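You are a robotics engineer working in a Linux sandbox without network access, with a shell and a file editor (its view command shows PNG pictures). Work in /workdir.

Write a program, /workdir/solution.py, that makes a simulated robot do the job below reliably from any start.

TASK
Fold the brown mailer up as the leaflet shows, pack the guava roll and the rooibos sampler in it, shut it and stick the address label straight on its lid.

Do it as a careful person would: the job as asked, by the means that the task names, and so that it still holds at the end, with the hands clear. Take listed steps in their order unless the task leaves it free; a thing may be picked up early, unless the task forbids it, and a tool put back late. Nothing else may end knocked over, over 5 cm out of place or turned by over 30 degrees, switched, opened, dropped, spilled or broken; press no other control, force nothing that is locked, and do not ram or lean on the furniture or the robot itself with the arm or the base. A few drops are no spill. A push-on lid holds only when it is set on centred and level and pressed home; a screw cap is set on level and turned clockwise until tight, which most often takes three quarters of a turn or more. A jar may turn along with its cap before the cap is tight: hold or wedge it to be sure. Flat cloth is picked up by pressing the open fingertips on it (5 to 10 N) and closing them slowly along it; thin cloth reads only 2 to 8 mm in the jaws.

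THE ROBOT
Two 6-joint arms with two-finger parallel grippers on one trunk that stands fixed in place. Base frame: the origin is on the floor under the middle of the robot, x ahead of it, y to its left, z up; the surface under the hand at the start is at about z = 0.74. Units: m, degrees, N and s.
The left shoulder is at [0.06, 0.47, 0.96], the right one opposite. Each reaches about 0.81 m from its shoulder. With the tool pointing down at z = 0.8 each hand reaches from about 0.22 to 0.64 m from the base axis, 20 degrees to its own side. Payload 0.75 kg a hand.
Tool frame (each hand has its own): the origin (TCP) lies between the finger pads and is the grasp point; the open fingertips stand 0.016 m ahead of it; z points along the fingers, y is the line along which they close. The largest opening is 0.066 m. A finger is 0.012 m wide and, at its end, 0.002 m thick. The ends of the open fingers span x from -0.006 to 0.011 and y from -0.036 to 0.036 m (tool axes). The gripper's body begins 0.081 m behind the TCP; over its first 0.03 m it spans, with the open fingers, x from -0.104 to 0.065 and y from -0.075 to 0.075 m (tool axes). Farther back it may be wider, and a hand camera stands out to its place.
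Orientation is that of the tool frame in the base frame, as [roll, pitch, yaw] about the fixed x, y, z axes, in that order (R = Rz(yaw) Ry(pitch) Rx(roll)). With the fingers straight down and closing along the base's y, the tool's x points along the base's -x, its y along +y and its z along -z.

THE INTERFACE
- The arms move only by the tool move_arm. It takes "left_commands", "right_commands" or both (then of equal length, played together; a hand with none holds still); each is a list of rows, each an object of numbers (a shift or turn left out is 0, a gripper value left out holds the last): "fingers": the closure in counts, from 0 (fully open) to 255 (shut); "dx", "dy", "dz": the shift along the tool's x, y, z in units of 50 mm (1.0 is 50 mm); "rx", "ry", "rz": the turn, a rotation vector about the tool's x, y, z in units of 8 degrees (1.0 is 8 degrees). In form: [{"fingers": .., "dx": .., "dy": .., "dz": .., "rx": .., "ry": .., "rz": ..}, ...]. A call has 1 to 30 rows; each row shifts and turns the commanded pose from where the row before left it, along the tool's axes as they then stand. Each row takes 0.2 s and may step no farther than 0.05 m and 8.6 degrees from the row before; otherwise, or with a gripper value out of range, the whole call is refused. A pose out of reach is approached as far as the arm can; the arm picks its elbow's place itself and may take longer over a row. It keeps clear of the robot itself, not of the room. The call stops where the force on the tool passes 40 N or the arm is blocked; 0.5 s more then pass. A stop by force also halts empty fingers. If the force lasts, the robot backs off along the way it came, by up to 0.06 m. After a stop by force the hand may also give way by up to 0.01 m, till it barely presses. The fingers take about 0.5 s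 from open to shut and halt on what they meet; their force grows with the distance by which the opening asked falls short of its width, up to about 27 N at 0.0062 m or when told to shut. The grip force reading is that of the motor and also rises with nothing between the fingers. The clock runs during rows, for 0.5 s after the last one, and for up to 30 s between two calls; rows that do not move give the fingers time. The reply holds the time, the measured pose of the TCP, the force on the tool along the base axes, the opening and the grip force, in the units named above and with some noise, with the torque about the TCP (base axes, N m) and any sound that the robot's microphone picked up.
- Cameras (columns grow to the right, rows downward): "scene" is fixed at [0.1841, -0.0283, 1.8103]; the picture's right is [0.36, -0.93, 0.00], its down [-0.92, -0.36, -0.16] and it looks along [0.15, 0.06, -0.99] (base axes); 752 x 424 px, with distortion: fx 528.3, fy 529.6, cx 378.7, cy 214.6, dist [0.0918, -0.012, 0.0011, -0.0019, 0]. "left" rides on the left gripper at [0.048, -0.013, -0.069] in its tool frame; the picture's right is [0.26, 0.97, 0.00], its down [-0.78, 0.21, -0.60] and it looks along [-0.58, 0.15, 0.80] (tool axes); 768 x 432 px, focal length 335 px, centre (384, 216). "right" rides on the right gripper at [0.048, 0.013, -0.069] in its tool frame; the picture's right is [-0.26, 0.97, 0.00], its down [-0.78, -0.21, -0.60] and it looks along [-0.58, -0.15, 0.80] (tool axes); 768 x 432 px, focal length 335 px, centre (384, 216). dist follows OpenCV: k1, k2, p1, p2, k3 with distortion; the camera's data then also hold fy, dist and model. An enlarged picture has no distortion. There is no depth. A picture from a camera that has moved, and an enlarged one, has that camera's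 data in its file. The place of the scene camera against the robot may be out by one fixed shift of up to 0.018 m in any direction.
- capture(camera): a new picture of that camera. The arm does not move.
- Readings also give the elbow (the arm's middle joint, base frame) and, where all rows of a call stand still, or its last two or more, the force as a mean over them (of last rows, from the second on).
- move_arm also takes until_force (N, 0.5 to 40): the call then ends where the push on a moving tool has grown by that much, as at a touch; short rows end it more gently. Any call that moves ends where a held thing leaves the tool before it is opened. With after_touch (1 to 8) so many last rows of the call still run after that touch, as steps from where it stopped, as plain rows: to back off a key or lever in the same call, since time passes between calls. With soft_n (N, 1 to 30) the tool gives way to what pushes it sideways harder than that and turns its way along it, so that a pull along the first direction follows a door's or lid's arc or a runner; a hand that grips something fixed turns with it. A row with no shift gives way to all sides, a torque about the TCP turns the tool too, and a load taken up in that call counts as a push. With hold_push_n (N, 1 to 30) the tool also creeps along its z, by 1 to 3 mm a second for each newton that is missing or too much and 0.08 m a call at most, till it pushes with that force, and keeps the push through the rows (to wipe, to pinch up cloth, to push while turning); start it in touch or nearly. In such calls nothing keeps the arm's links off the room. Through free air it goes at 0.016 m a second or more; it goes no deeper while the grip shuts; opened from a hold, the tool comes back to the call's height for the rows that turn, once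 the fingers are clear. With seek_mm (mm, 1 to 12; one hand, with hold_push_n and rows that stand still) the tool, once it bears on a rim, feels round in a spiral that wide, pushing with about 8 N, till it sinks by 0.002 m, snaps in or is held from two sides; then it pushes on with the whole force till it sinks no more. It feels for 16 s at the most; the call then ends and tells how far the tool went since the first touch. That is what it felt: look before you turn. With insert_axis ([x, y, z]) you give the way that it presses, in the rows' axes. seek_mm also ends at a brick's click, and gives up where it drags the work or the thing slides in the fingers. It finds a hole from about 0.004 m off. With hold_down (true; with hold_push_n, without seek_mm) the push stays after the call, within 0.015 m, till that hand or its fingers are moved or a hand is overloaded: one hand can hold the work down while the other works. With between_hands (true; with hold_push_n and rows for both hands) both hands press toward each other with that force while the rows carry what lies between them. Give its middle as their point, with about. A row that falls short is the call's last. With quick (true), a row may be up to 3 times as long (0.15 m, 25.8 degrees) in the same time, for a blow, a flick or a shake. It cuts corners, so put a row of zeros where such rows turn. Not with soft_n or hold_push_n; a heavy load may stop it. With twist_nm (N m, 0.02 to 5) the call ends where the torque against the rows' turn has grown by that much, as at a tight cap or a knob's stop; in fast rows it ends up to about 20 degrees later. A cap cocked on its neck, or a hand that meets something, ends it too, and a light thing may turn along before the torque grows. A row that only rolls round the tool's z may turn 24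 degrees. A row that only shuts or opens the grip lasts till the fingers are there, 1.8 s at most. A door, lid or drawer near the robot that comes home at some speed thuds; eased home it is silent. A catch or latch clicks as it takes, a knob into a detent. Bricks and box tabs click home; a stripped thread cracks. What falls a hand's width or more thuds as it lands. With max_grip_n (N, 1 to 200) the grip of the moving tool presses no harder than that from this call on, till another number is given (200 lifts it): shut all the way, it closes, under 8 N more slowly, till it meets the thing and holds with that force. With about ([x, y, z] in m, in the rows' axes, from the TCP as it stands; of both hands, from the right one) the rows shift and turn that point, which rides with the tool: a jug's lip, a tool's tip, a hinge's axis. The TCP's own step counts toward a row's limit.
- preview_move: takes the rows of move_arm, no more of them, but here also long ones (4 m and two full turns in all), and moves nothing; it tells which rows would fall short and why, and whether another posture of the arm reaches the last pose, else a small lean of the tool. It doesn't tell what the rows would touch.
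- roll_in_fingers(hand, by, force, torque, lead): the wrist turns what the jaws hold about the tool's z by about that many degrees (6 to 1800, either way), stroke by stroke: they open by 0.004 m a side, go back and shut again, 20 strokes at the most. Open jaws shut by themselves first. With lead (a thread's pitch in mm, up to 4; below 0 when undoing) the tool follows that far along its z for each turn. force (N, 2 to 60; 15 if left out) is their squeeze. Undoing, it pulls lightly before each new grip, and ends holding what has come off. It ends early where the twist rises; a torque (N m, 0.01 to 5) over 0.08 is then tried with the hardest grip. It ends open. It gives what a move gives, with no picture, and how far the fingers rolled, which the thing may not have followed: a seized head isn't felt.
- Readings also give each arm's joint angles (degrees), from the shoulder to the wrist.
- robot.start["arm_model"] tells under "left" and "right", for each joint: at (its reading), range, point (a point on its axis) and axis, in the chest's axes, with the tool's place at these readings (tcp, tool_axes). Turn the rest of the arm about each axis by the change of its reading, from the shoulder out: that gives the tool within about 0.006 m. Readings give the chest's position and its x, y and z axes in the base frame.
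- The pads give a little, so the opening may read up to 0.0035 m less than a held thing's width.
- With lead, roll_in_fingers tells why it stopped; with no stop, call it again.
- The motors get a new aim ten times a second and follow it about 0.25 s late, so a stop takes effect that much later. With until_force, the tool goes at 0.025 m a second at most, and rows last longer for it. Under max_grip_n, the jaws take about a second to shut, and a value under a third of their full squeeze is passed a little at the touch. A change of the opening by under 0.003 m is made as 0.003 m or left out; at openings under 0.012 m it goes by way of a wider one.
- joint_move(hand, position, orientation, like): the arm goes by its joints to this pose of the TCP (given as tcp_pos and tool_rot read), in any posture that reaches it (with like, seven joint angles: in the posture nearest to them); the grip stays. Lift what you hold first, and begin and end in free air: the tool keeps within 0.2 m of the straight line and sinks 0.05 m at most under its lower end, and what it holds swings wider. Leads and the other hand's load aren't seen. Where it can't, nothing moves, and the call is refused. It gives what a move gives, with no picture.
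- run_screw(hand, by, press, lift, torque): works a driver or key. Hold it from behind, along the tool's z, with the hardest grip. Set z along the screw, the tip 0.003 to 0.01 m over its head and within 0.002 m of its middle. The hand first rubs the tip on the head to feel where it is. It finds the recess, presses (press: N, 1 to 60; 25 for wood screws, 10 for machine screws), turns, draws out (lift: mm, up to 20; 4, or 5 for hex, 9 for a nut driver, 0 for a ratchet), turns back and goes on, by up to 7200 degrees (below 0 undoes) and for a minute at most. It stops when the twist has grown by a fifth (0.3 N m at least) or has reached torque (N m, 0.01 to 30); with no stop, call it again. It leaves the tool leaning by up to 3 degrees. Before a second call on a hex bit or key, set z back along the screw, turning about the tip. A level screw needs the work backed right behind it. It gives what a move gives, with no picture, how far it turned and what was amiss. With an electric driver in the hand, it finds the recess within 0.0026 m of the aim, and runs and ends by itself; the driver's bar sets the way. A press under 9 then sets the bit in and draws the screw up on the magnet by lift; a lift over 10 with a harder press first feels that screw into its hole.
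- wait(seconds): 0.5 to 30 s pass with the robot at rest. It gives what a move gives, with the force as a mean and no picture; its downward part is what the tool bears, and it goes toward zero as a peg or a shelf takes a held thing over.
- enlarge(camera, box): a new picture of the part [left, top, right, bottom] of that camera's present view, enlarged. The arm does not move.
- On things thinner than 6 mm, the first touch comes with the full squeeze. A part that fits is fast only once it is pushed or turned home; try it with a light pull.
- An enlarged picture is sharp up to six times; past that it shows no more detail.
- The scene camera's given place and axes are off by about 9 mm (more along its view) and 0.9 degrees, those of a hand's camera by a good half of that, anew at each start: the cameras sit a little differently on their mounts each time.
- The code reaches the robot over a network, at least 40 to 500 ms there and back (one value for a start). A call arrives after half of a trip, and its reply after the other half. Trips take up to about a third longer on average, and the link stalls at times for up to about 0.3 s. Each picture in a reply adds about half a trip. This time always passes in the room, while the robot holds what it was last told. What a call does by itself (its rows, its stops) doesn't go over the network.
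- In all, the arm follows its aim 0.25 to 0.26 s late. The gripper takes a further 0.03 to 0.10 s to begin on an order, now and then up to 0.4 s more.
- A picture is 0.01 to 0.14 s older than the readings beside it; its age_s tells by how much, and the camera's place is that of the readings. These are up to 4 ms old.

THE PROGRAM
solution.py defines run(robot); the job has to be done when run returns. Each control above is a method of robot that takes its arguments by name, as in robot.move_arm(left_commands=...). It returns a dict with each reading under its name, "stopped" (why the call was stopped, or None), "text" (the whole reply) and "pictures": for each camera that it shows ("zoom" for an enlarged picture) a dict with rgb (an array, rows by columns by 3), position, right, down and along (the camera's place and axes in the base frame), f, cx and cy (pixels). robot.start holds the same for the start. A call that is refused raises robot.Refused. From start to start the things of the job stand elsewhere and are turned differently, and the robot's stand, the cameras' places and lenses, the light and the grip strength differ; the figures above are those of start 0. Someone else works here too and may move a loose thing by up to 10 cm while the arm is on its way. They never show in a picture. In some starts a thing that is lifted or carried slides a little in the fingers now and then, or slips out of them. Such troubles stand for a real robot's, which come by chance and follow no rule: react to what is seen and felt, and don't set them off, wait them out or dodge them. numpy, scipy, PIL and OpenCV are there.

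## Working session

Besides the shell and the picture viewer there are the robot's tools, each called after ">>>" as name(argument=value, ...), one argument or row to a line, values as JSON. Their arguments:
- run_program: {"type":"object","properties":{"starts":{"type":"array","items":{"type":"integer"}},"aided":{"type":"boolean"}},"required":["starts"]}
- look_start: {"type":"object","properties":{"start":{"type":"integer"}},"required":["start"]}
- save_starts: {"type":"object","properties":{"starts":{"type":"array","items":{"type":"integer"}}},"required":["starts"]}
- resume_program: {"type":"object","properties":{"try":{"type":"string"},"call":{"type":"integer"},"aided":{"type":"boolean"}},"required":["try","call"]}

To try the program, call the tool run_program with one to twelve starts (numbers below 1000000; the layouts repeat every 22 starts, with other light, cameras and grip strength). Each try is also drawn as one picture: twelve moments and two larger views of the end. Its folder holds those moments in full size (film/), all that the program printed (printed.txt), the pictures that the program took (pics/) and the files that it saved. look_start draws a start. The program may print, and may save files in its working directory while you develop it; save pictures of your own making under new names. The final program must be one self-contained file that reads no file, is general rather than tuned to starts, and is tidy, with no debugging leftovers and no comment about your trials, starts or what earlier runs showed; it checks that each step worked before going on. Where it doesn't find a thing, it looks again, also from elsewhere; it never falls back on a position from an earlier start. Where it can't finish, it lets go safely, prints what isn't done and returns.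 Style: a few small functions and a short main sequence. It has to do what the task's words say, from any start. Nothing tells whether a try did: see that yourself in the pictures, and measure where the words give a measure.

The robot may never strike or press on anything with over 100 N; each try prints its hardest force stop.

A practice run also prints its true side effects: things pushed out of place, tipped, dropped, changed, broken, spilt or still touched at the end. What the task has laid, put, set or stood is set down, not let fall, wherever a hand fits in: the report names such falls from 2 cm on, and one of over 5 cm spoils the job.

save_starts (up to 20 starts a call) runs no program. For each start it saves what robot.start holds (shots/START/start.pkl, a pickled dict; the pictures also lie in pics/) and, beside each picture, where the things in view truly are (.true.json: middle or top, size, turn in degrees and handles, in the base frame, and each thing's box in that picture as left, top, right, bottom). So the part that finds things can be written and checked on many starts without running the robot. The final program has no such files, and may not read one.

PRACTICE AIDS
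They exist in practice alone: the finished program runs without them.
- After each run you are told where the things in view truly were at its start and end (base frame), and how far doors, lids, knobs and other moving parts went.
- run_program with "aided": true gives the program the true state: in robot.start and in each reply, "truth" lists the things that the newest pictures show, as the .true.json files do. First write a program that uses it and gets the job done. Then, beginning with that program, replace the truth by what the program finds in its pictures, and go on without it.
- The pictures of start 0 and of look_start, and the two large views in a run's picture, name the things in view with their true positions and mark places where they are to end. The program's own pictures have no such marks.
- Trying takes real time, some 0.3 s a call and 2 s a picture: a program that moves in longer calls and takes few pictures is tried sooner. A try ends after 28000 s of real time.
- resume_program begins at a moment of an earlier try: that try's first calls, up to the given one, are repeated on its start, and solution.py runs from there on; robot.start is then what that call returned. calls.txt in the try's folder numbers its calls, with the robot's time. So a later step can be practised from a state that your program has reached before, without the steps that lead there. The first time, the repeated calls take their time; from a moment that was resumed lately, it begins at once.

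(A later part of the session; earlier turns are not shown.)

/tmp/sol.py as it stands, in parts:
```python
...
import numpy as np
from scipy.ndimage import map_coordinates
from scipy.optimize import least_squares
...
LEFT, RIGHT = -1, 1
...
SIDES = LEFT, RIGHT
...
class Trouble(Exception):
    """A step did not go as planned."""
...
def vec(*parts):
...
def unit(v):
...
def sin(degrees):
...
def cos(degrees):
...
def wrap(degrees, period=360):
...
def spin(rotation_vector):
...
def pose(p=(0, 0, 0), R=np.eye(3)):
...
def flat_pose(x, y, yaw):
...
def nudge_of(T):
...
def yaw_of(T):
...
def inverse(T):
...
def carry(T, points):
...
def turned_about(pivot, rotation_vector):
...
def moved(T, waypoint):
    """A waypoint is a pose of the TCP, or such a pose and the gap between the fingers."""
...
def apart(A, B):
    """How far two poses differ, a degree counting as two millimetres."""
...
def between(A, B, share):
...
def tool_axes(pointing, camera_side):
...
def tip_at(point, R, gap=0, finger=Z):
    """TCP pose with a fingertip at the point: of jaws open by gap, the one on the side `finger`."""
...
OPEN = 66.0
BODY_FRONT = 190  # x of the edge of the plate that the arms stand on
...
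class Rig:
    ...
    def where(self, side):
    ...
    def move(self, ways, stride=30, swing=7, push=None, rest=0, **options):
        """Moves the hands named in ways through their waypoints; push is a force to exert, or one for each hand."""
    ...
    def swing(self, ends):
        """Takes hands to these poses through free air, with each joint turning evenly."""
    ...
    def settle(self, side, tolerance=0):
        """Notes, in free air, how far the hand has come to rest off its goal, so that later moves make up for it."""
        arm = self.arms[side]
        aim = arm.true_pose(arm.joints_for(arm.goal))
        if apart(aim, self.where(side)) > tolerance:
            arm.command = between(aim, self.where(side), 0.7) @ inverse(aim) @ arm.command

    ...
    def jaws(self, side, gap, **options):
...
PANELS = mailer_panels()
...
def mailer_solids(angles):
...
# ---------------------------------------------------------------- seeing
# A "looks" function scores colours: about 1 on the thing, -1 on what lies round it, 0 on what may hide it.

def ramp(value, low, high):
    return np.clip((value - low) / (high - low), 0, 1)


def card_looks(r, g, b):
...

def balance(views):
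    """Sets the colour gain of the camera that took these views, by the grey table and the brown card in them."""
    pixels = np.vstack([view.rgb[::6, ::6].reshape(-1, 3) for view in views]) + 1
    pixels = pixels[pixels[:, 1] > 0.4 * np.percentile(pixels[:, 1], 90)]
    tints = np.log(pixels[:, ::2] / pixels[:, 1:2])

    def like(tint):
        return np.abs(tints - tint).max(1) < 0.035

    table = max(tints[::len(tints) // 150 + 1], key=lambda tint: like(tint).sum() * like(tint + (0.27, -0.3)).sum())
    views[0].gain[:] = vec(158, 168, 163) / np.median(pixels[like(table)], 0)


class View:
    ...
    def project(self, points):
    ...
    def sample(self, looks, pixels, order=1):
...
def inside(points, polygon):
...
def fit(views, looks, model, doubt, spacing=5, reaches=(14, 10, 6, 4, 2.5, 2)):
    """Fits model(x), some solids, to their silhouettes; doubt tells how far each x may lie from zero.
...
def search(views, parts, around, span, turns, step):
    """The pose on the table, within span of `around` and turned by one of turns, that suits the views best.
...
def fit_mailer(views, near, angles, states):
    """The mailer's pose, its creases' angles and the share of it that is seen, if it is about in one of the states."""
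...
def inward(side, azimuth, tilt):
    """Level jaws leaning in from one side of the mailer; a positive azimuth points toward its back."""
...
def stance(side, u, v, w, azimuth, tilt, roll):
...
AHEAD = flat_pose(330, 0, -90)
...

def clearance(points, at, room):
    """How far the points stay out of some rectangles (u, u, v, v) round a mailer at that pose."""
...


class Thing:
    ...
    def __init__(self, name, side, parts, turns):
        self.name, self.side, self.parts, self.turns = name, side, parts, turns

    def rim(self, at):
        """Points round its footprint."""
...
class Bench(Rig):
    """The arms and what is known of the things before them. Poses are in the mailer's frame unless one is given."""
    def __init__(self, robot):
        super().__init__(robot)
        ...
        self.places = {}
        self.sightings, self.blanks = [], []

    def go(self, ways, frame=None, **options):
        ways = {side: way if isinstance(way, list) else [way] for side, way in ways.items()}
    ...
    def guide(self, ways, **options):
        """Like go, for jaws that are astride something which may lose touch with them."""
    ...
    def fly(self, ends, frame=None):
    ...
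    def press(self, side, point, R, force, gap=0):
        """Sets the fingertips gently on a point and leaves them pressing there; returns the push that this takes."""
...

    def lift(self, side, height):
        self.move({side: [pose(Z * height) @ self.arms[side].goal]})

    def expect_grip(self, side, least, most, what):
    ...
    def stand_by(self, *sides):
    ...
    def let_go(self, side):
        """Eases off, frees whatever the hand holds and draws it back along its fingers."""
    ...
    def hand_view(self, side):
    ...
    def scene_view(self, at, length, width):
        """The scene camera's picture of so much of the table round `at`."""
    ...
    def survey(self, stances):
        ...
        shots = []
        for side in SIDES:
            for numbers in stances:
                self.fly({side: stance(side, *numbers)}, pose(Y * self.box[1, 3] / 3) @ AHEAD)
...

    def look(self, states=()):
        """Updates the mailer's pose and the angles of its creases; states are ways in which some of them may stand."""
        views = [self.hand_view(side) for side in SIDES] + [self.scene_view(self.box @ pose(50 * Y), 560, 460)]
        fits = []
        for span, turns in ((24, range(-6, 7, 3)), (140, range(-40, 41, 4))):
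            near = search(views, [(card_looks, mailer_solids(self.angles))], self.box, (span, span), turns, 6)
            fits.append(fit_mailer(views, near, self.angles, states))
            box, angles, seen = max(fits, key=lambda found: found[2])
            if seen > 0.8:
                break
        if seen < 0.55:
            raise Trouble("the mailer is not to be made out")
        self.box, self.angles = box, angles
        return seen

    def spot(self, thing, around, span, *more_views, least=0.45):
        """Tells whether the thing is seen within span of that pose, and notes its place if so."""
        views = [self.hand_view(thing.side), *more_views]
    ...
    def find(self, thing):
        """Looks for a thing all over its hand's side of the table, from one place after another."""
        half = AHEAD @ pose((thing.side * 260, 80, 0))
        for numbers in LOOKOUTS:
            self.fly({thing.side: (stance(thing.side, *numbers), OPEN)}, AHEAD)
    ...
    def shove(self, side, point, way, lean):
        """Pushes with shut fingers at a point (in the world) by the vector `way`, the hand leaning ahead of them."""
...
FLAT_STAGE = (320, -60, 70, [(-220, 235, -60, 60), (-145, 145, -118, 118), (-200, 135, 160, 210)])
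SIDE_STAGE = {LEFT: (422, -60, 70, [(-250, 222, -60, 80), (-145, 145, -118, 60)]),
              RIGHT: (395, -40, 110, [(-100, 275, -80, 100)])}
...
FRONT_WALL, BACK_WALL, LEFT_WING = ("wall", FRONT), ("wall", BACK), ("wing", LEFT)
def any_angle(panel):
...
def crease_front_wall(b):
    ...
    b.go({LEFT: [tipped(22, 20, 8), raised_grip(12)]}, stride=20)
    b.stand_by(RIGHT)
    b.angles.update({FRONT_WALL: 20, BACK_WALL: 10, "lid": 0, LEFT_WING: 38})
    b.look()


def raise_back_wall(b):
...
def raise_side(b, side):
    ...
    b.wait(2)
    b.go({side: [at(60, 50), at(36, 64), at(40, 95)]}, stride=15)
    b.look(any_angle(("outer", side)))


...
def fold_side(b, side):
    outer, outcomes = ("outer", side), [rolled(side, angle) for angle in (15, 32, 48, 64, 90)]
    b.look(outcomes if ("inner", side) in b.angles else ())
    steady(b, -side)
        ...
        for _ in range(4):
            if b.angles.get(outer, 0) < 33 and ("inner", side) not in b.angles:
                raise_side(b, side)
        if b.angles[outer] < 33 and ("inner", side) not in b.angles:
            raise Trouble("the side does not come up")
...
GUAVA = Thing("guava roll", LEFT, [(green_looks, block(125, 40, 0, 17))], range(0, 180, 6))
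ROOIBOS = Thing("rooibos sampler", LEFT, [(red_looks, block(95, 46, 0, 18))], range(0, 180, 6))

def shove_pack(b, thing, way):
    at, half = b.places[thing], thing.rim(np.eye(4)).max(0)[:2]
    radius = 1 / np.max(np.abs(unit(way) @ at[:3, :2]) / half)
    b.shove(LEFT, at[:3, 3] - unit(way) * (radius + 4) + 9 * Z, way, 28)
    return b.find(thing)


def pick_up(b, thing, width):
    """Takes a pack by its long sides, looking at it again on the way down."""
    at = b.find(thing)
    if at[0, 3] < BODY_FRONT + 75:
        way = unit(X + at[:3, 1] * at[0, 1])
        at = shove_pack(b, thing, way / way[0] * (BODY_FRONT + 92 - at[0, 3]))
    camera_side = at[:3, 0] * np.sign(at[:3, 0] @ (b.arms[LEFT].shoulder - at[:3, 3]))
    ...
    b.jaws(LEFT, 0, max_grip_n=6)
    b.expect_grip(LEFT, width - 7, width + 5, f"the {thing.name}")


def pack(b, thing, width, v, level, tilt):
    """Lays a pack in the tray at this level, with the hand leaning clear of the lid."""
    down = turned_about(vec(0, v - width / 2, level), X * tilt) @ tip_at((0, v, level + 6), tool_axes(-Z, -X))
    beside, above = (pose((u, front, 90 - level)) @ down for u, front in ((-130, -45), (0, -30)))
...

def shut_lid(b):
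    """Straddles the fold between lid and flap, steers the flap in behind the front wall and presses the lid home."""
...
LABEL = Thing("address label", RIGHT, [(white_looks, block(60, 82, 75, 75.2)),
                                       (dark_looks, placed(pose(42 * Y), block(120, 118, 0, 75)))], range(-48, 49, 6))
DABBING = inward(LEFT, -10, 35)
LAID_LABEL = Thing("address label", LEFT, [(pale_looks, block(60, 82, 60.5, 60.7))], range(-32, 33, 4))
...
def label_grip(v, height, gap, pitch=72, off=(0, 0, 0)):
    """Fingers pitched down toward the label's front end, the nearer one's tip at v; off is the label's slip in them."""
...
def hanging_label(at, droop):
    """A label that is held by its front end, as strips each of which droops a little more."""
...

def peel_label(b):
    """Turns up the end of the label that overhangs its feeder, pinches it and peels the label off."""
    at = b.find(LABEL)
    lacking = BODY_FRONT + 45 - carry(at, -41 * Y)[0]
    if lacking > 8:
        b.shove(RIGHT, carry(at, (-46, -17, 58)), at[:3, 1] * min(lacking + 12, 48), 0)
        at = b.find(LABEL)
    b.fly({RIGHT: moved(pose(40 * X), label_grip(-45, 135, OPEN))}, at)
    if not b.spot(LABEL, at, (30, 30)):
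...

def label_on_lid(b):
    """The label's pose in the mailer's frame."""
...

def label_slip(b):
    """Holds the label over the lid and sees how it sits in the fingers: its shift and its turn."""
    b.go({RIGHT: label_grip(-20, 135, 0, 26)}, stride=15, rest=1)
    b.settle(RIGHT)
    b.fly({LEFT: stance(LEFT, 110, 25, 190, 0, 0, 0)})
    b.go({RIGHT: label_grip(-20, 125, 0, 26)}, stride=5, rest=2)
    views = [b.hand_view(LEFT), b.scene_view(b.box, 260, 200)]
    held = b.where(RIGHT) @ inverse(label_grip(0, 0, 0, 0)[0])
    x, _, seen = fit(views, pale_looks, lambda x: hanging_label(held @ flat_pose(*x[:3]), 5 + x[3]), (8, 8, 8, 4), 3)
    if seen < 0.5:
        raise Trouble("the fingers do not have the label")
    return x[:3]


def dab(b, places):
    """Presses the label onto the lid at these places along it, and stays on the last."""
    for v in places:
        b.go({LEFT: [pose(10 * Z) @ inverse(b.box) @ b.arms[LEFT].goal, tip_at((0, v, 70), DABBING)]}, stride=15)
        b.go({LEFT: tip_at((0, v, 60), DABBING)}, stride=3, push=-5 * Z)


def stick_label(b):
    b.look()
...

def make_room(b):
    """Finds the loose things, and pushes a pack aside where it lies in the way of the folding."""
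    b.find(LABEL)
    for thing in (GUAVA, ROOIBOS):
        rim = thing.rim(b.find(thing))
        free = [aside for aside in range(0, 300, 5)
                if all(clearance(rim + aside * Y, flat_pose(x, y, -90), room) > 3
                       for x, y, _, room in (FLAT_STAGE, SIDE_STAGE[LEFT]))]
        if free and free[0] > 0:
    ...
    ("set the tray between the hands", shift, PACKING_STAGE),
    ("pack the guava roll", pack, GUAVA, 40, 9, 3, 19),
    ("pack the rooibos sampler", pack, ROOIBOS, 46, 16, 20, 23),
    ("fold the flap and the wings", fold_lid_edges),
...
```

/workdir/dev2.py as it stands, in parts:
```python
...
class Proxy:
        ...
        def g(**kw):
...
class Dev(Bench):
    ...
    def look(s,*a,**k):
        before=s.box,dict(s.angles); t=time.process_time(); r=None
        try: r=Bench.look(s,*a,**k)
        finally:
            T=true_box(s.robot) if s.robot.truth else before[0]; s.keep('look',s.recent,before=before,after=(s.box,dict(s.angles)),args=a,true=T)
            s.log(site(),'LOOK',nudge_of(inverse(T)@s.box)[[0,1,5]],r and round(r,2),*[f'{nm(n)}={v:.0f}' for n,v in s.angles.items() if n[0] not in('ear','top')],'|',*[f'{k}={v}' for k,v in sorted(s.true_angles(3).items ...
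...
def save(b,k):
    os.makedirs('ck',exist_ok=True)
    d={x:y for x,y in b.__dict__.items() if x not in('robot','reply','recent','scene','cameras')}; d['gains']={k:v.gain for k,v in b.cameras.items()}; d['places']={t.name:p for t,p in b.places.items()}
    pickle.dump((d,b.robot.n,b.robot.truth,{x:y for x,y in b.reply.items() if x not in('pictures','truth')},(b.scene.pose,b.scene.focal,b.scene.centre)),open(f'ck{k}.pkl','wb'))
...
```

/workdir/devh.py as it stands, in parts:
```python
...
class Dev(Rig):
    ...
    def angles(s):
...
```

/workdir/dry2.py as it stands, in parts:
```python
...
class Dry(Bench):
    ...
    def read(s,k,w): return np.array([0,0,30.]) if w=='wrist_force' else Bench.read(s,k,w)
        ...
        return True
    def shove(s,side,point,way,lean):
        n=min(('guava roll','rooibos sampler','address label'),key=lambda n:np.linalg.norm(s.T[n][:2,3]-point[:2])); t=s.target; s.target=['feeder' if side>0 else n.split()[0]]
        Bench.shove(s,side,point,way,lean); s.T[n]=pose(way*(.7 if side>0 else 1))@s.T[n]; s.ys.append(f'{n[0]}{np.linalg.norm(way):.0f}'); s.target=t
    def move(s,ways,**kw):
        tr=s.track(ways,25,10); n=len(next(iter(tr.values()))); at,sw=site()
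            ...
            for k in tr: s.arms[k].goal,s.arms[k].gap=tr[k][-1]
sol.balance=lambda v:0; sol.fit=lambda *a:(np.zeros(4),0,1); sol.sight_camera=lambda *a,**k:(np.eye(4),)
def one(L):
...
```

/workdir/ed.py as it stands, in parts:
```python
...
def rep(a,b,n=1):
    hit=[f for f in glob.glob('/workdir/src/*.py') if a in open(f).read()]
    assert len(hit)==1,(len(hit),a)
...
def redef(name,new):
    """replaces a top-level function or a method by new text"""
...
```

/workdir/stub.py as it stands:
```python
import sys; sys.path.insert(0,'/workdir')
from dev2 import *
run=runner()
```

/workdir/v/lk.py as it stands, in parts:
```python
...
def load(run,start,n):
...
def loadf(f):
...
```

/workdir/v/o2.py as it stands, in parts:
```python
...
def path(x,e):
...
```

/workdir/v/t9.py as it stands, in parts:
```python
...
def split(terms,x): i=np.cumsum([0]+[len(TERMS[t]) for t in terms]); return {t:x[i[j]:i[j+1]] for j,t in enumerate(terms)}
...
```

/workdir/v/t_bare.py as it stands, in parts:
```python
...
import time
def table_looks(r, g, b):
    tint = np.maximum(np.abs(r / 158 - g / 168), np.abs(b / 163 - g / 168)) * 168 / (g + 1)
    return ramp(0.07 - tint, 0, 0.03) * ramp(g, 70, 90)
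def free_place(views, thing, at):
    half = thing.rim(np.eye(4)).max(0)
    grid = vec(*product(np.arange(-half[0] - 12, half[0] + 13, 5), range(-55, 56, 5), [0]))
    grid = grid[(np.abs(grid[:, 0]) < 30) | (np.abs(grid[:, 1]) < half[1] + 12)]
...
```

```bash
cd /workdir && cat > /tmp/e1.py <<'EOF'
import sys; sys.path.insert(0,'/workdir')
from ed import *
rep("from scipy.ndimage import map_coordinates","from scipy.ndimage import distance_transform_edt, map_coordinates")
rep('''        if apart(aim, self.where(side)) > tolerance:
            arm.command = between(aim, self.where(side), 0.7) @ inverse(aim) @ arm.command''',
'''        miss = apart(aim, self.where(side))
        if miss > tolerance:
            arm.command = between(aim, self.where(side), max(0.7, 1 - 3 / miss)) @ inverse(aim) @ arm.command''')
rep('''def balance(views):''','''def table_looks(r, g, b):
    tint = np.maximum(np.abs(r / GREY[0] - g / GREY[1]), np.abs(b / GREY[2] - g / GREY[1])) * GREY[1] / (g + 1)
    return ramp(0.07 - tint, 0, 0.03) * ramp(g, 70, 90)


def balance(views):''')
rep("views[0].gain[:] = vec(158, 168, 163) /","views[0].gain[:] = GREY /")
rep('''0 on what may hide it.

''','''0 on what may hide it.

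GREY = vec(158, 168, 163)  # the table's colour, once a camera is balanced


''')
rep('''        self.name, self.side, self.parts, self.turns = name, side, parts, turns
''','''        self.name, self.side, self.parts, self.turns = name, side, parts, turns
        self.size = np.ptp(self.rim(np.eye(4)), 0)[:2]
''')
redef('shove','')
redef('shove_pack','''
def shove_pack(b, thing, way):
    """Pushes a pack along the table by the vector `way`, with the hand leaning ahead of its shut fingers."""
    at, ahead, across = b.places[thing], unit(way), np.cross(Z, way)
    edge = at[:3, 3] - ahead / np.max(2 * np.abs(ahead @ at[:3, :2]) / thing.size) + 9 * Z
    R = tool_axes(-Z * cos(28) - ahead * sin(28), across * (across @ (b.arms[LEFT].shoulder - edge)))
    behind, after, clear = (tip_at(point, R) for point in (edge - 23 * ahead, edge + way - 15 * ahead,
                                                           edge + way - 25 * ahead))
    b.swing({LEFT: (pose(110 * Z) @ behind, 0)})
    b.land(LEFT, behind)
    b.move({LEFT: [after]}, stride=4, rest=1)
    b.move({LEFT: [clear, pose(110 * Z) @ clear]})
''')
rep('''    def lift(self, side, height):''','''    def land(self, side, T):
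        """Lowers a hand slowly to this pose in the world."""
        self.move({side: [pose(19 * Z) @ T]}, stride=20, rest=1)
        self.settle(side)
        self.move({side: [T]}, stride=5)

    def lift(self, side, height):''')
redef('pick_up','''
def expect_pack(b, thing):
    b.expect_grip(LEFT, thing.size[1] - 7, thing.size[1] + 5, f"the {thing.name}")


def pick_up(b, thing):
    """Takes a pack by its long sides, looking at it again on the way down."""
    at = b.find(thing)
    if at[0, 3] < BODY_FRONT + 75:
        way = unit(X + at[:3, 1] * at[0, 1])
        shove_pack(b, thing, way / way[0] * (BODY_FRONT + 92 - at[0, 3]))
        at = b.find(thing)
    camera_side = at[:3, 0] * np.sign(at[:3, 0] @ (b.arms[LEFT].shoulder - at[:3, 3]))

    def over(back, height):
        along = b.places[thing][:3, 0] * np.sign(b.places[thing][:3, 0] @ camera_side)
        return tip_at(b.places[thing][:3, 3] + back * along + height * Z, tool_axes(-Z, along))

    for back, height in ((50, 120), (10, 45)):
        b.swing({LEFT: over(back, height)})
        if not b.spot(thing, b.places[thing], (30, 30)):
            raise Trouble(f"the {thing.name} has been moved")
    b.land(LEFT, over(0, 6))
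    b.jaws(LEFT, 0, max_grip_n=6)
    expect_pack(b, thing)


def folding_clearance(thing, at):
    """How far a pack at this pose stays out of the room that the folding needs."""
    return min(clearance(thing.rim(at), flat_pose(x, y, -90), room) for x, y, _, room in (FLAT_STAGE, SIDE_STAGE[LEFT]))


def bare_place(b, thing):
    """A pose for a pack out of the way of the folding, where the table is seen to be bare round it and the fingers."""
    at, cell = b.places[thing], 5
    grid = np.moveaxis(np.mgrid[0:750:cell, 0:650:cell, 0:1], 0, -1)
    bare = np.all(np.abs(carry(inverse(at), grid)[..., :2]) < thing.size / 2 + 12, -1)
    for view in (b.hand_view(LEFT), b.scene_view(table_half(LEFT), 760, 540)):
        bare |= view.sample(table_looks, view.project(grid), 0) > 0.5
    space = cell * distance_transform_edt(bare)

    def merit(place):
        taken = np.vstack([thing.rim(place), carry(place, [-45 * Y, 45 * Y])])
        free = map_coordinates(space, taken.T / cell, order=1).min()
        return min(folding_clearance(thing, place) + 10, free, 40) - apart(place, at) / 100

    return max((flat_pose(x, y, yaw_of(at) + turn)
                for x, y, turn in product(range(280, 561, 14), range(160, 441, 14), range(-60, 61, 30))
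                if np.linalg.norm(vec(x, y) - b.arms[LEFT].shoulder[:2]) < 565), key=merit)


def lay_aside(b, thing):
    place = bare_place(b, thing)
    pick_up(b, thing)
    turn = spin(Z * wrap(yaw_of(place) - yaw_of(b.places[thing]), 180))
    down = tip_at(place[:3, 3] + 6 * Z, turn @ b.arms[LEFT].goal[:3, :3])
    b.lift(LEFT, 70)
    b.move({LEFT: [pose(70 * Z) @ down]})
    b.land(LEFT, down)
    b.jaws(LEFT, OPEN, max_grip_n=200)
    b.lift(LEFT, 90)
    if folding_clearance(thing, b.find(thing)) < min(folding_clearance(thing, place) - 10, 0):
        raise Trouble(f"the {thing.name} is still in the way")
''')
rep("def pack(b, thing, width, v, level, tilt):","def pack(b, thing, v, level, tilt):")
rep('''    down = turned_about(vec(0, v - width / 2''','''    width = thing.size[1]
    down = turned_about(vec(0, v - width / 2''')
rep("    pick_up(b, thing, width)\n","    pick_up(b, thing)\n")
rep('''    b.expect_grip(LEFT, width - 7, width + 5, f"the {thing.name}")\n''','''    expect_pack(b, thing)\n''')
rep("pack, GUAVA, 40, 9,","pack, GUAVA, 9,"); rep("pack, ROOIBOS, 46, 16,","pack, ROOIBOS, 16,")
rep('''        half = AHEAD @ pose((thing.side * 260, 80, 0))
''','''        half = table_half(thing.side)
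''')
rep('''def clearance(points, at, room):''','''def table_half(side):
    return AHEAD @ pose((side * 260, 80, 0))


def clearance(points, at, room):''')
redef('make_room','''
def make_room(b):
    """Finds the loose things, and lays a pack aside where it is in the way of the folding."""
    b.find(LABEL)
    for thing in (GUAVA, ROOIBOS):
        if folding_clearance(thing, b.find(thing)) < 3:
            lay_aside(b, thing)
''')
rep('''        for side in SIDES:
            with suppress(Trouble, b.robot.Refused):''','''        for side in SIDES * 2:
            with suppress(Trouble, b.robot.Refused):''')
# side look
rep('''    b.go({side: [at(60, 50), at(36, 64), at(40, 95)]}, stride=15)
''','''    b.go({side: [at(60, 50), at(36, 64), at(40, 95)]}, stride=15)
    b.angles.update({("outer", side): 45, ("top", side): 5})
''')
rep('''    b.look(outcomes if ("inner", side) in b.angles else ())''','''    b.look(outcomes if ("inner", side) in b.angles else any_angle(outer) if outer in b.angles else ())''')
# lid and label
rep('''    b.stand_by(RIGHT)
    b.look(any_angle("lid"))
    if b.angles["lid"] + b.angles[BACK_WALL] < 172:
        raise Trouble("the lid does not stay shut")
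''','''    b.stand_by(RIGHT)
    expect_shut(b)
''')
rep('''def shut_lid(b):''','''def expect_shut(b):
    b.look(any_angle("lid"))
    b.angles["lid"] = min(b.angles["lid"], 180 - b.angles[BACK_WALL])
    if b.angles["lid"] + b.angles[BACK_WALL] < 172:
        raise Trouble("the lid does not stay shut")


def shut_lid(b):''')
rep('''def peel_label(b):''','''def push_feeder_back(b):
    """Pushes the label's feeder a little farther off where the arm has no room between it and the robot."""
    at = b.places[LABEL]
    from_shoulder = np.linalg.norm((carry(at, -110 * Y) - b.arms[RIGHT].shoulder)[:2])
    by = min(max(BODY_FRONT + 50 - carry(at, -41 * Y)[0], 133 - from_shoulder), b.feeder_leeway)
    if by > 13:
        beside = at @ pose(-46 * X)
        b.fly({RIGHT: moved(pose(40 * X), label_grip(-25, 135, OPEN))}, beside)
        b.go({RIGHT: [label_grip(-25, height, OPEN, 75) for height in (95, 75)]}, beside, stride=10, rest=1)
        b.settle(RIGHT)
        b.feeder_leeway -= by
        push = [(-25, 62), (-17, 62), (-12, 65), (-7, 66), (by - 10, 66)]
        b.go({RIGHT: [label_grip(v, height, OPEN, 75) for v, height in push]}, beside, stride=2)
        b.go({RIGHT: [label_grip(by - 25, height, OPEN, 75) for height in (66, 135)]}, beside, stride=10)
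        b.find(LABEL)


def peel_label(b):''')
rep('''    at = b.find(LABEL)
    lacking = BODY_FRONT + 45 - carry(at, -41 * Y)[0]
    if lacking > 8:
        b.shove(RIGHT, carry(at, (-46, -17, 58)), at[:3, 1] * min(lacking + 12, 48), 0)
        at = b.find(LABEL)
''','''    b.find(LABEL)
    push_feeder_back(b)
    at = b.places[LABEL]
''')
rep('''        self.sightings, self.blanks = [], []
''','''        self.sightings, self.blanks = [], []
        self.feeder_leeway = 50
''')
redef('label_slip','''
def label_slip(b):
    """Holds the label over the lid and sees how it sits in the fingers: its shift and its turn."""
    b.go({RIGHT: label_grip(-20, 135, 0, 26)}, stride=15, rest=1)
    b.settle(RIGHT)
    for place in ((110, 25, 190), (135, 60, 170), (140, -20, 200)):
        b.fly({LEFT: stance(LEFT, *place, 0, 0, 0)})
        b.go({RIGHT: label_grip(-20, 125, 0, 26)}, stride=5, rest=2)
        held = b.where(RIGHT) @ inverse(label_grip(0, 0, 0, 0)[0])
        x, _, seen = fit([b.hand_view(LEFT), b.scene_view(b.box, 260, 200)], pale_looks,
                         lambda x: hanging_label(held @ flat_pose(*x[:3]), 5 + x[3]), (8, 8, 8, 4), 3)
        if seen > 0.5:
            return x[:3]
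    raise Trouble("the fingers do not have the label")
''')
redef('dab','''
def dab(b, places):
    """Presses the label onto the lid at these places along it, and stays on the last."""
    for v in places:
        b.go({LEFT: [pose(10 * Z) @ inverse(b.box) @ b.arms[LEFT].goal, (tip_at((0, v, 70), DABBING), 0)]}, stride=15)
        b.go({LEFT: tip_at((0, v, 60), DABBING)}, stride=3, push=-5 * Z)
''')
redef('stick_label','''
def lay_label(b):
    """Lays the label's far end on the lid and dabs it down before the fingers let go of the near end."""
    peel_label(b)
    off = label_slip(b)
    b.go({RIGHT: [label_grip(v, height, 0, 26, off) for v, height in ((-16, 92), (-19, 78), (-21, 66))]}, stride=3)
    b.places[LAID_LABEL] = b.box
    b.fly({LEFT: (tip_at((-40, 30, 110), DABBING), 0)})
    dab(b, (34, 23, 12))
    b.go({RIGHT: label_grip(-21, 66, 16, 26, off)}, rest=1)
    b.guide({RIGHT: [label_grip(-45, 70, 16, 26, off), label_grip(-62, 85, 16, 26, off)]}, stride=3)
    b.lift(RIGHT, 70)
    b.stand_by(RIGHT)
    b.look()


def stick_label(b):
    """Sticks the label on, with the lid held down so that the glue cannot lift it."""
    b.look()
    if LAID_LABEL not in b.places:
        lay_label(b)
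    b.fly({RIGHT: (tip_at((110, -35, 120), inward(RIGHT, 0, 50)), 0)})
    b.press(RIGHT, (60, -35, 61), inward(RIGHT, 0, 50), 12)
    dab(b, (2, -8, -18, -27, -36))
    for side in SIDES:
        b.let_go(side)
    expect_shut(b)
    if not b.spot(LAID_LABEL, b.box, (42, 30), b.scene_view(b.box, 260, 200), least=0.35):
        raise Trouble("the label is not on the lid")
    if abs(yaw_of(inverse(b.box) @ b.places[LAID_LABEL])) > 6:
        raise Trouble("the label is askew")
''')
redef('label_on_lid','')
EOF
python /tmp/e1.py && python build.py sol.py && python -c "import sol" && tail -30 src/f_bench.py && cat build.py
```

```text
            raise Trouble("the mailer is not to be made out")
        self.box, self.angles = box, angles
        return seen

    def spot(self, thing, around, span, *more_views, least=0.45):
        """Tells whether the thing is seen within span of that pose, and notes its place if so."""
        views = [self.hand_view(thing.side), *more_views]
        at, seen = refine(views, *thing.parts[0], search(views, thing.parts, around, span, thing.turns, 6))
        if seen > least:
            self.places[thing] = at
        return seen > least

    def find(self, thing):
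        """Looks for a thing all over its hand's side of the table, from one place after another."""
        half = table_half(thing.side)
        for numbers in LOOKOUTS:
            self.fly({thing.side: (stance(thing.side, *numbers), OPEN)}, AHEAD)
            if self.spot(thing, half, (230, 350), self.scene_view(half, 760, 540)):
                return self.places[thing]
        raise Trouble(f"the {thing.name} is not to be seen")

    def clear_place(self, x, least, most, room):
        """A place for the mailer, at x and a y between the limits, where nothing lies in the room that it needs."""
        rims = np.vstack([thing.rim(at) for thing, at in self.places.items()])

        def merit(y):
            return min(clearance(rims, flat_pose(x, y, -90), room), 20) - abs(y - (least + most) / 2) / 20

        return flat_pose(x, max(range(least, most + 1, 5), key=merit), -90)

import glob,sys
def text(): return '\n\n'.join(open(f).read().rstrip()+'\n' for f in sorted(glob.glob('/workdir/src/*.py')))
if __name__=='__main__':
    open(sys.argv[1] if len(sys.argv)>1 else '/workdir/sol.py','w').write(text())
```

```bash
cd /workdir && python - <<'EOF'
import sys; sys.path.insert(0,'/workdir')
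from ed import *
rep('''    expect_shut(b)
    if not b.spot(LAID_LABEL''','''    expect_shut(b)
    del b.places[LAID_LABEL]
    if not b.spot(LAID_LABEL''')
EOF
python build.py sol.py; cat v/lk.py; cat > v/t_top.py <<'EOF'
from lk import *
for f in sorted(glob.glob('/workdir/runs/077_*/looks/*.pkl')):
    p=pickle.load(open(f,'rb'))
    if p['kind']!='look' or not p['site'].startswith('raise_sid'): continue
    p=loadf(f); box,ang=p['before']; st=p['args'][0]; k=list(st[0])[0]; o=[]
    for extra in ({}, {k:45,('top',k[1]):5}):
        a={**ang,**extra}
        near=search(p['views'],[(card_looks,mailer_solids(a))],box,(24,24),range(-6,7,3),6)
        B,A,s=fit_mailer(p['views'],near,a,st); o.append(f"{nudge_of(inverse(p['true'])@B)[[0,1,5]].round(1)} o={A[k]:.0f} t={A.get(('top',k[1]),0):.0f} seen={s:.2f}")
    t=p['truth']['brown mailer '+('left' if k[1]<0 else 'right')+' outer wall']['now']
    print(f[23:26],f[-8:-4],round(t),*o)
EOF
cd v && OMP_NUM_THREADS=1 python t_top.py
```

```text
"""helpers to reload looks"""
import sys,pickle,types,glob
sys.path.insert(0,'/workdir')
import build
sol=types.ModuleType('sol'); sys.modules['sol']=sol; exec(compile(build.text(),'sol.py','exec'),sol.__dict__)
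from sol import *
from mont import mont
np.set_printoptions(suppress=True,linewidth=200,precision=1)
THINGS={t.name:t for t in(GUAVA,ROOIBOS,LABEL)}
def load(run,start,n):
    return loadf(f'/workdir/runs/{run}_start{start}/looks/{n:04}.pkl')
def loadf(f):
    d=pickle.load(open(f,'rb')); vs=[]
    for j,p,fo,c in d['views']:
        v=View.__new__(View); v.rgb=cv2.imdecode(j,1)[...,::-1].astype(np.float32); v.pose,v.focal,v.centre,v.gain,v.scored=p,fo,c,np.ones(3,np.float32),{}
        vs.append(v)
    d['views']=vs; return d
def true_at(d,name):
    t=d['truth'][name]; c=np.array(t['centre'])*1000-TABLE
    return flat_pose(c[0],c[1],t['yaw']),c[2]
def draw(v,*sets):
    im=np.ascontiguousarray(v.rgb[...,::-1].clip(0,255).astype(np.uint8))
    for solids,col in sets:
        for f in v.faces(solids): cv2.polylines(im,[np.round(f*8).clip(-1e5,1e5).astype(np.int32)],True,col,1,cv2.LINE_AA,3)
    return im
236 0316 40 [-2.9  1.1  0.4] o=48 t=0 seen=0.99 [-3.   1.5  0.2] o=40 t=14 seen=1.00
236 0464 20 [-3.   0.7  0.2] o=47 t=0 seen=1.00 [-2.9  0.9  0.3] o=41 t=12 seen=1.00
237 0381 0 [-1.9 -2.1  0.5] o=1 t=0 seen=0.96 [-1.9 -2.1  0.5] o=-1 t=7 seen=0.95
237 0403 41 [-1.9 -2.2  0.3] o=48 t=0 seen=0.95 [-1.8 -1.9  0.3] o=42 t=11 seen=0.95
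237 0545 23 [-1.5 -2.2  0.2] o=48 t=0 seen=1.00 [-1.5 -2.1  0.4] o=43 t=11 seen=1.00
238 0361 43 [ 3.8 -2.  -0.6] o=49 t=0 seen=0.95 [ 3.7 -1.5 -0.7] o=42 t=12 seen=0.96
238 0501 20 [ 3.  -0.9 -0.8] o=48 t=0 seen=0.99 [ 3.  -0.8 -0.7] o=43 t=11 seen=1.00
240 0346 41 [-0.   1.6 -0.1] o=48 t=0 seen=0.92 [-0.   1.8 -0.2] o=41 t=13 seen=0.92
240 0488 0 [-0.1  1.8 -0.5] o=1 t=0 seen=0.97 [-0.   1.7 -0.4] o=-1 t=6 seen=0.98
240 0510 25 [ 0.1  1.9 -0.1] o=48 t=0 seen=0.95 [ 0.   2.1 -0. ] o=42 t=12 seen=0.95
241 0365 1 [-1.9  0.9 -0.1] o=0 t=0 seen=0.89 [-1.9  0.9 -0.1] o=0 t=0 seen=0.89
241 0387 42 [-2.4  0.4  0.2] o=48 t=0 seen=0.88 [-2.5  0.8  0. ] o=43 t=11 seen=0.88
241 0531 1 [-2.4  0.1  0. ] o=0 t=0 seen=0.93 [-2.4  0.1  0. ] o=0 t=0 seen=0.93
241 0553 24 [-2.5 -0.3 -0.2] o=48 t=0 seen=0.92 [-2.4 -0.1  0. ] o=42 t=11 seen=0.91
242 0348 0 [ 1.8 -0.8  0.2] o=2 t=0 seen=0.95 [ 1.8 -0.9  0.2] o=-1 t=6 seen=0.95
242 0370 42 [ 1.9 -1.1  0.2] o=48 t=0 seen=0.94 [ 2.  -0.8  0.2] o=42 t=11 seen=0.95
242 0514 19 [ 1.5 -2.5 -0. ] o=47 t=0 seen=0.97 [ 1.5 -2.4  0.1] o=41 t=12 seen=0.97
243 0357 42 [-0.8  0.5 -0.1] o=48 t=0 seen=0.98 [-0.9  0.7 -0.1] o=42 t=12 seen=0.98
243 0497 0 [-1.8  0.6 -0.3] o=-0 t=0 seen=0.99 [-1.9  0.6 -0.3] o=-1 t=3 seen=0.99
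243 0519 24 [-1.6  0.  -0.6] o=48 t=0 seen=0.99 [-1.6  0.3 -0.4] o=42 t=12 seen=1.00
244 0371 0 [-2.4 -3.4  0.5] o=1 t=0 seen=0.93 [-2.4 -3.6  0.6] o=-2 t=6 seen=0.93
244 0393 42 [-2.7 -3.3  0.5] o=46 t=0 seen=0.95 [-2.8 -3.1  0.4] o=41 t=11 seen=0.95
244 0539 21 [-1.4 -4.2  0.5] o=47 t=0 seen=0.70 [-1.1 -4.1  0.5] o=40 t=14 seen=0.64
245 0376 42 [ 0.6 -3.9  0.4] o=48 t=0 seen=0.98 [ 0.5 -3.5  0.2] o=42 t=11 seen=0.99
245 0520 27 [ 0.3 -3.7  0.3] o=47 t=0 seen=0.99 [ 0.3 -3.6  0.3] o=44 t=5 seen=0.99
246 0347 40 [-1.2 -0.9  0.5] o=47 t=0 seen=0.92 [-1.5 -0.4  0.3] o=40 t=14 seen=0.92
246 0487 18 [-0.9 -2.2  0.1] o=44 t=0 seen=1.00 [-1.1 -2.2  0.1] o=40 t=13 seen=1.00
247 0368 40 [ 3.6  1.5 -0.2] o=47 t=0 seen=0.99 [ 3.5  1.8 -0.3] o=40 t=13 seen=0.99
247 0510 20 [3.3 2.  0. ] o=47 t=0 seen=0.99 [3.2 2.1 0.1] o=41 t=11 seen=0.99
248 0368 39 [-2.3  6.9  0.2] o=46 t=0 seen=0.92 [-2.4  7.   0.2] o=39 t=14 seen=0.91
248 0512 0 [-1.3  7.5  0.1] o=0 t=0 seen=0.72 [-1.2  7.5  0.1] o=-0 t=0 seen=0.72
248 0534 23 [1.4 7.5 0.5] o=48 t=0 seen=0.50 [-0.3  7.3  0.1] o=42 t=12 seen=0.53
248 0584 39 [0.6 7.6 0.4] o=50 t=0 seen=0.38 [-1.1  7.4 -0.2] o=43 t=12 seen=0.44
248 0634 39 [0.3 7.7 0.2] o=50 t=0 seen=0.43 [-1.   7.5 -0.2] o=44 t=11 seen=0.53
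248 0684 39 [0.1 7.6 0.5] o=50 t=0 seen=0.41 [-1.4  7.3  0.1] o=44 t=11 seen=0.47
```

```bash
cd /workdir && python - <<'EOF'
import sys; sys.path.insert(0,'/workdir')
from ed import *
redef('look','''
    def look(self, states=()):
        """Updates the mailer's pose and the angles of its creases; states are ways in which some of them may stand."""
        views = [self.hand_view(side) for side in SIDES] + [self.scene_view(self.box @ pose(50 * Y), 560, 460)]
        fits = []
        for span, turns in ((24, range(-6, 7, 3)), (140, range(-40, 41, 4))):
            near = search(views, [(card_looks, mailer_solids(self.angles))], self.box, (span, span), turns, 6)
            box, angles, seen = fit_mailer(views, near, self.angles, states)
            as_expected = apart(box, self.box) < 8
            fits.append((seen + 0.2 * as_expected, box, angles))
            if seen > 0.8:
                break
        belief, box, angles = max(fits, key=lambda found: found[0])
        if belief < 0.55:
            raise Trouble("the mailer is not to be made out")
        self.box, self.angles = box, angles
''')
rep("b.angles.get(outer, 0) < 33 and","b.angles.get(outer, 0) < 28 and")
rep("b.angles[outer] < 33 and","b.angles[outer] < 28 and")
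t=open('dev2.py').read()
t=t.replace("try: r=Bench.look(s,*a,**k)\n        finally:\n","SEEN.clear()\n        try: Bench.look(s,*a,**k)\n        finally:\n            r=max(SEEN,default=None)\n")
t+='''
SEEN=[]; _fm=sol.fit_mailer
def fm_(*a): r=_fm(*a); SEEN.append(r[2]); return r
sol.fit_mailer=fm_
'''
t=t.replace("d['places']={t.name:p for t,p in b.places.items()}","d['places']={('laid' if t is LAID_LABEL else t.name):p for t,p in b.places.items()}").replace("THINGS={t.name:t for t in(GUAVA,ROOIBOS,LABEL)}","THINGS={'laid':LAID_LABEL,**{t.name:t for t in(GUAVA,ROOIBOS,LABEL)}}")
open('dev2.py','w').write(t)
t=open('dry2.py').read()
a=t.index("    def shove(s"); b=t.index("    def move(s")
t=t[:a]+t[b:]
t=t.replace("sol.balance=lambda v:0;","""_sh,_la,_pf=sol.shove_pack,sol.lay_aside,sol.push_feeder_back
def sh(b,th,way):
    t=b.target; b.target=[th.name.split()[0]]; _sh(b,th,way); b.T[th.name]=pose(way)@b.T[th.name]; b.ys.append(f'{th.name[0]}{np.linalg.norm(way):.0f}'); b.target=t
class TV:
    def __init__(s,b): s.b=b
    def project(s,g): return g
    def sample(s,l,g,o):
        b=s.b; ok=(g[...,0]>190)&(g[...,0]<640)&(g[...,1]<520)
        for th in (GUAVA,ROOIBOS): ok&=~np.all(abs(carry(inverse(b.T[th.name]),g)[...,:2])<th.size/2,-1)
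        P=carry(inverse(b.box),g).reshape(-1,3)[:,:2]
        for n in PANELS: ok&=~inside(P,np.array(PANELS[n][3])).reshape(ok.shape)
        return ok
_bp=sol.bare_place
def bp(b,th):
    b.hand_view=b.scene_view=lambda *a:TV(b); b.new=_bp(b,th); return b.new
def la(b,th):
    t=b.target; b.target=[th.name.split()[0]]; j=b.jaws
    def jaws(k,g,**o):
        if g>60: b.T[th.name]=b.new
        j(k,g,**o)
    b.jaws=jaws; _la(b,th); del b.jaws; b.target=t; b.ys.append(f'{th.name[0]}>{b.new[0,3]:.0f},{b.new[1,3]:.0f},{yaw_of(b.new):.0f}')
def pf(b):
    t=b.target; b.target=['feeder','label']; f=b.find
    def find(th): b.T[th.name]=b.T[th.name]@pose(Y*(38-b.feeder_leeway)); b.ys.append(f'F{50-b.feeder_leeway:.0f}'); return f(th)
    b.find=find; _pf(b); del b.find; b.target=t
sol.shove_pack,sol.lay_aside,sol.bare_place,sol.push_feeder_back=sh,la,bp,pf
sol.balance=lambda v:0;""")
open('dry2.py','w').write(t)
EOF
grep -n "look(" src/*.py | grep -v "^src/[a-z_]*.py:[0-9]*: *b.look(" ; time (OMP_NUM_THREADS=1 ST=1-1 YS=1 python dry2.py)
```

```text
src/f_bench.py:189:    def look(self, states=()):
0:[] 1:['g>546,244,-67'] 2:[] 3:[] 4:[] 5:['g>532,272,27'] 6:[] 7:[] 8:['g>420,286,-74'] 9:[] 10:[] 11:['g>364,244,2'] 12:['g>546,244,-66', 'r>350,272,-41'] 13:['g>462,286,-87'] 14:['g>546,244,109', 'r>406,272,-127'] 15:[] 16:[] 17:['g>546,286,113'] 18:['g>532,258,-165'] 19:[] 20:[] 21:[]
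pick_up:1343>land:806 L.lean=-4@11 L/far=-6@11x2
pick_up:1343>land:808 L.lean=-5@11 L/far=-6@11x2
lay_aside:1374>pick_up:1340 L/far=6@11
lay_aside:1379>land:806 L/far=12@18x2
lay_aside:1379>land:808 L/far=12@18x2
make_room:1643>lay_aside:1378 L/far=12@18x3
make_room:1643>lay_aside:1381 L/far=12@18x2
make_room:1643>lay_aside:1377 L.lean=-5@11 L/far=-6@11x2
real	0m13.809s
user	0m26.104s
sys	0m0.235s
```

```bash
cd /workdir && time (OMP_NUM_THREADS=1 ST=14-14 YS=1 timeout 570 python dry2.py 1 13 6 5 11 14 12 19 0 2)
```

```text
1:['g>546,244,-67', -25, -10, 35, 15, 'F50'] 13:['g>462,286,-87', 0, -50, 35, 15, 'F31'] 6:[5, 5, 35, 15, 'F14'] 5:['g>532,272,27', -60, -55, 35, 15] 11:['g>364,244,2', -20, -60, 35, -5] 14:['g>546,244,109', 'r>406,272,-127', -45, -50, 35, 15] 12:['g>546,244,-66', 'r>350,272,-41', -25, -50, 35, 15] 19:[5, 5, 40, 20, 'r45'] 0:[5, 15, 35, 40, 'r47'] 2:[-55, -10, 35, 15]
peel_label:1568>push_feeder_back:1556 R.f/plate=13@1
peel_label:1568>push_feeder_back:1560 R.f/plate=6@1x2
lay_label:1605>peel_label:1577 R.f/plate=2@6x3 R.f/feeder=7@0x10
lay_label:1605>peel_label:1574 R.f/plate=11@6x2
lay_label:1612>guide:772 R.rail/plate=10@11x10
lay_label:1614>stand_by:818 hands=14@11x10
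stick_label:1622>lay_label:1611 hands=18@11x10
stick_label:1622>lay_label:1613 R.rail/plate=11@11x10
real	1m24.383s
user	2m20.483s
sys	0m0.227s
```

```bash
cd /workdir && cp stub.py solution.py && cat summ.py | head -30; df -h /workdir | tail -1
```

```text
import sys,glob,re
for d in sorted(glob.glob(f'runs/{sys.argv[1]}_*')):
    L=open(d+'/trace.txt').read().split('\n'); s=int(d.split('start')[1]); out=[]; step=''
    for l in L:
        w=l.split()
        if '##' in w: step=w[2]
        elif '!!' in w: out.append(f"{w[0]}[{step}] "+re.sub(r'\(the readings.*?\)|; the commanded.*|the force on the tool passed its limit|stopped in ','',l.split(': ',1)[-1]))
        elif 'LOOK' in w:
            e=[float(x) for x in l.split('[')[1].split(']')[0].split()]; seen=l.split(']')[1].split()[0]
            if max(abs(e[0]),abs(e[1]))>6 or abs(e[2])>1.5 or seen=='None' or float(seen)<.6: out.append(f'{w[0]}[{step}] LOOK{e} {seen}')
        elif 'thud' in l: out.append(f'{w[0]}[{step}] thud')
    print(f'== {s} (L{s%22}) step {step} n={L[-2].split()[0]}', open(d+'/printed.txt').read().strip().split('\n')[-1][:60] if glob.glob(d+'/printed.txt') else '')
    for o in out[:int(sys.argv[2]) if len(sys.argv)>2 else 9]: print('   ',o[:110])
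/dev/vda        252G  6.2G   75G   8% /
```

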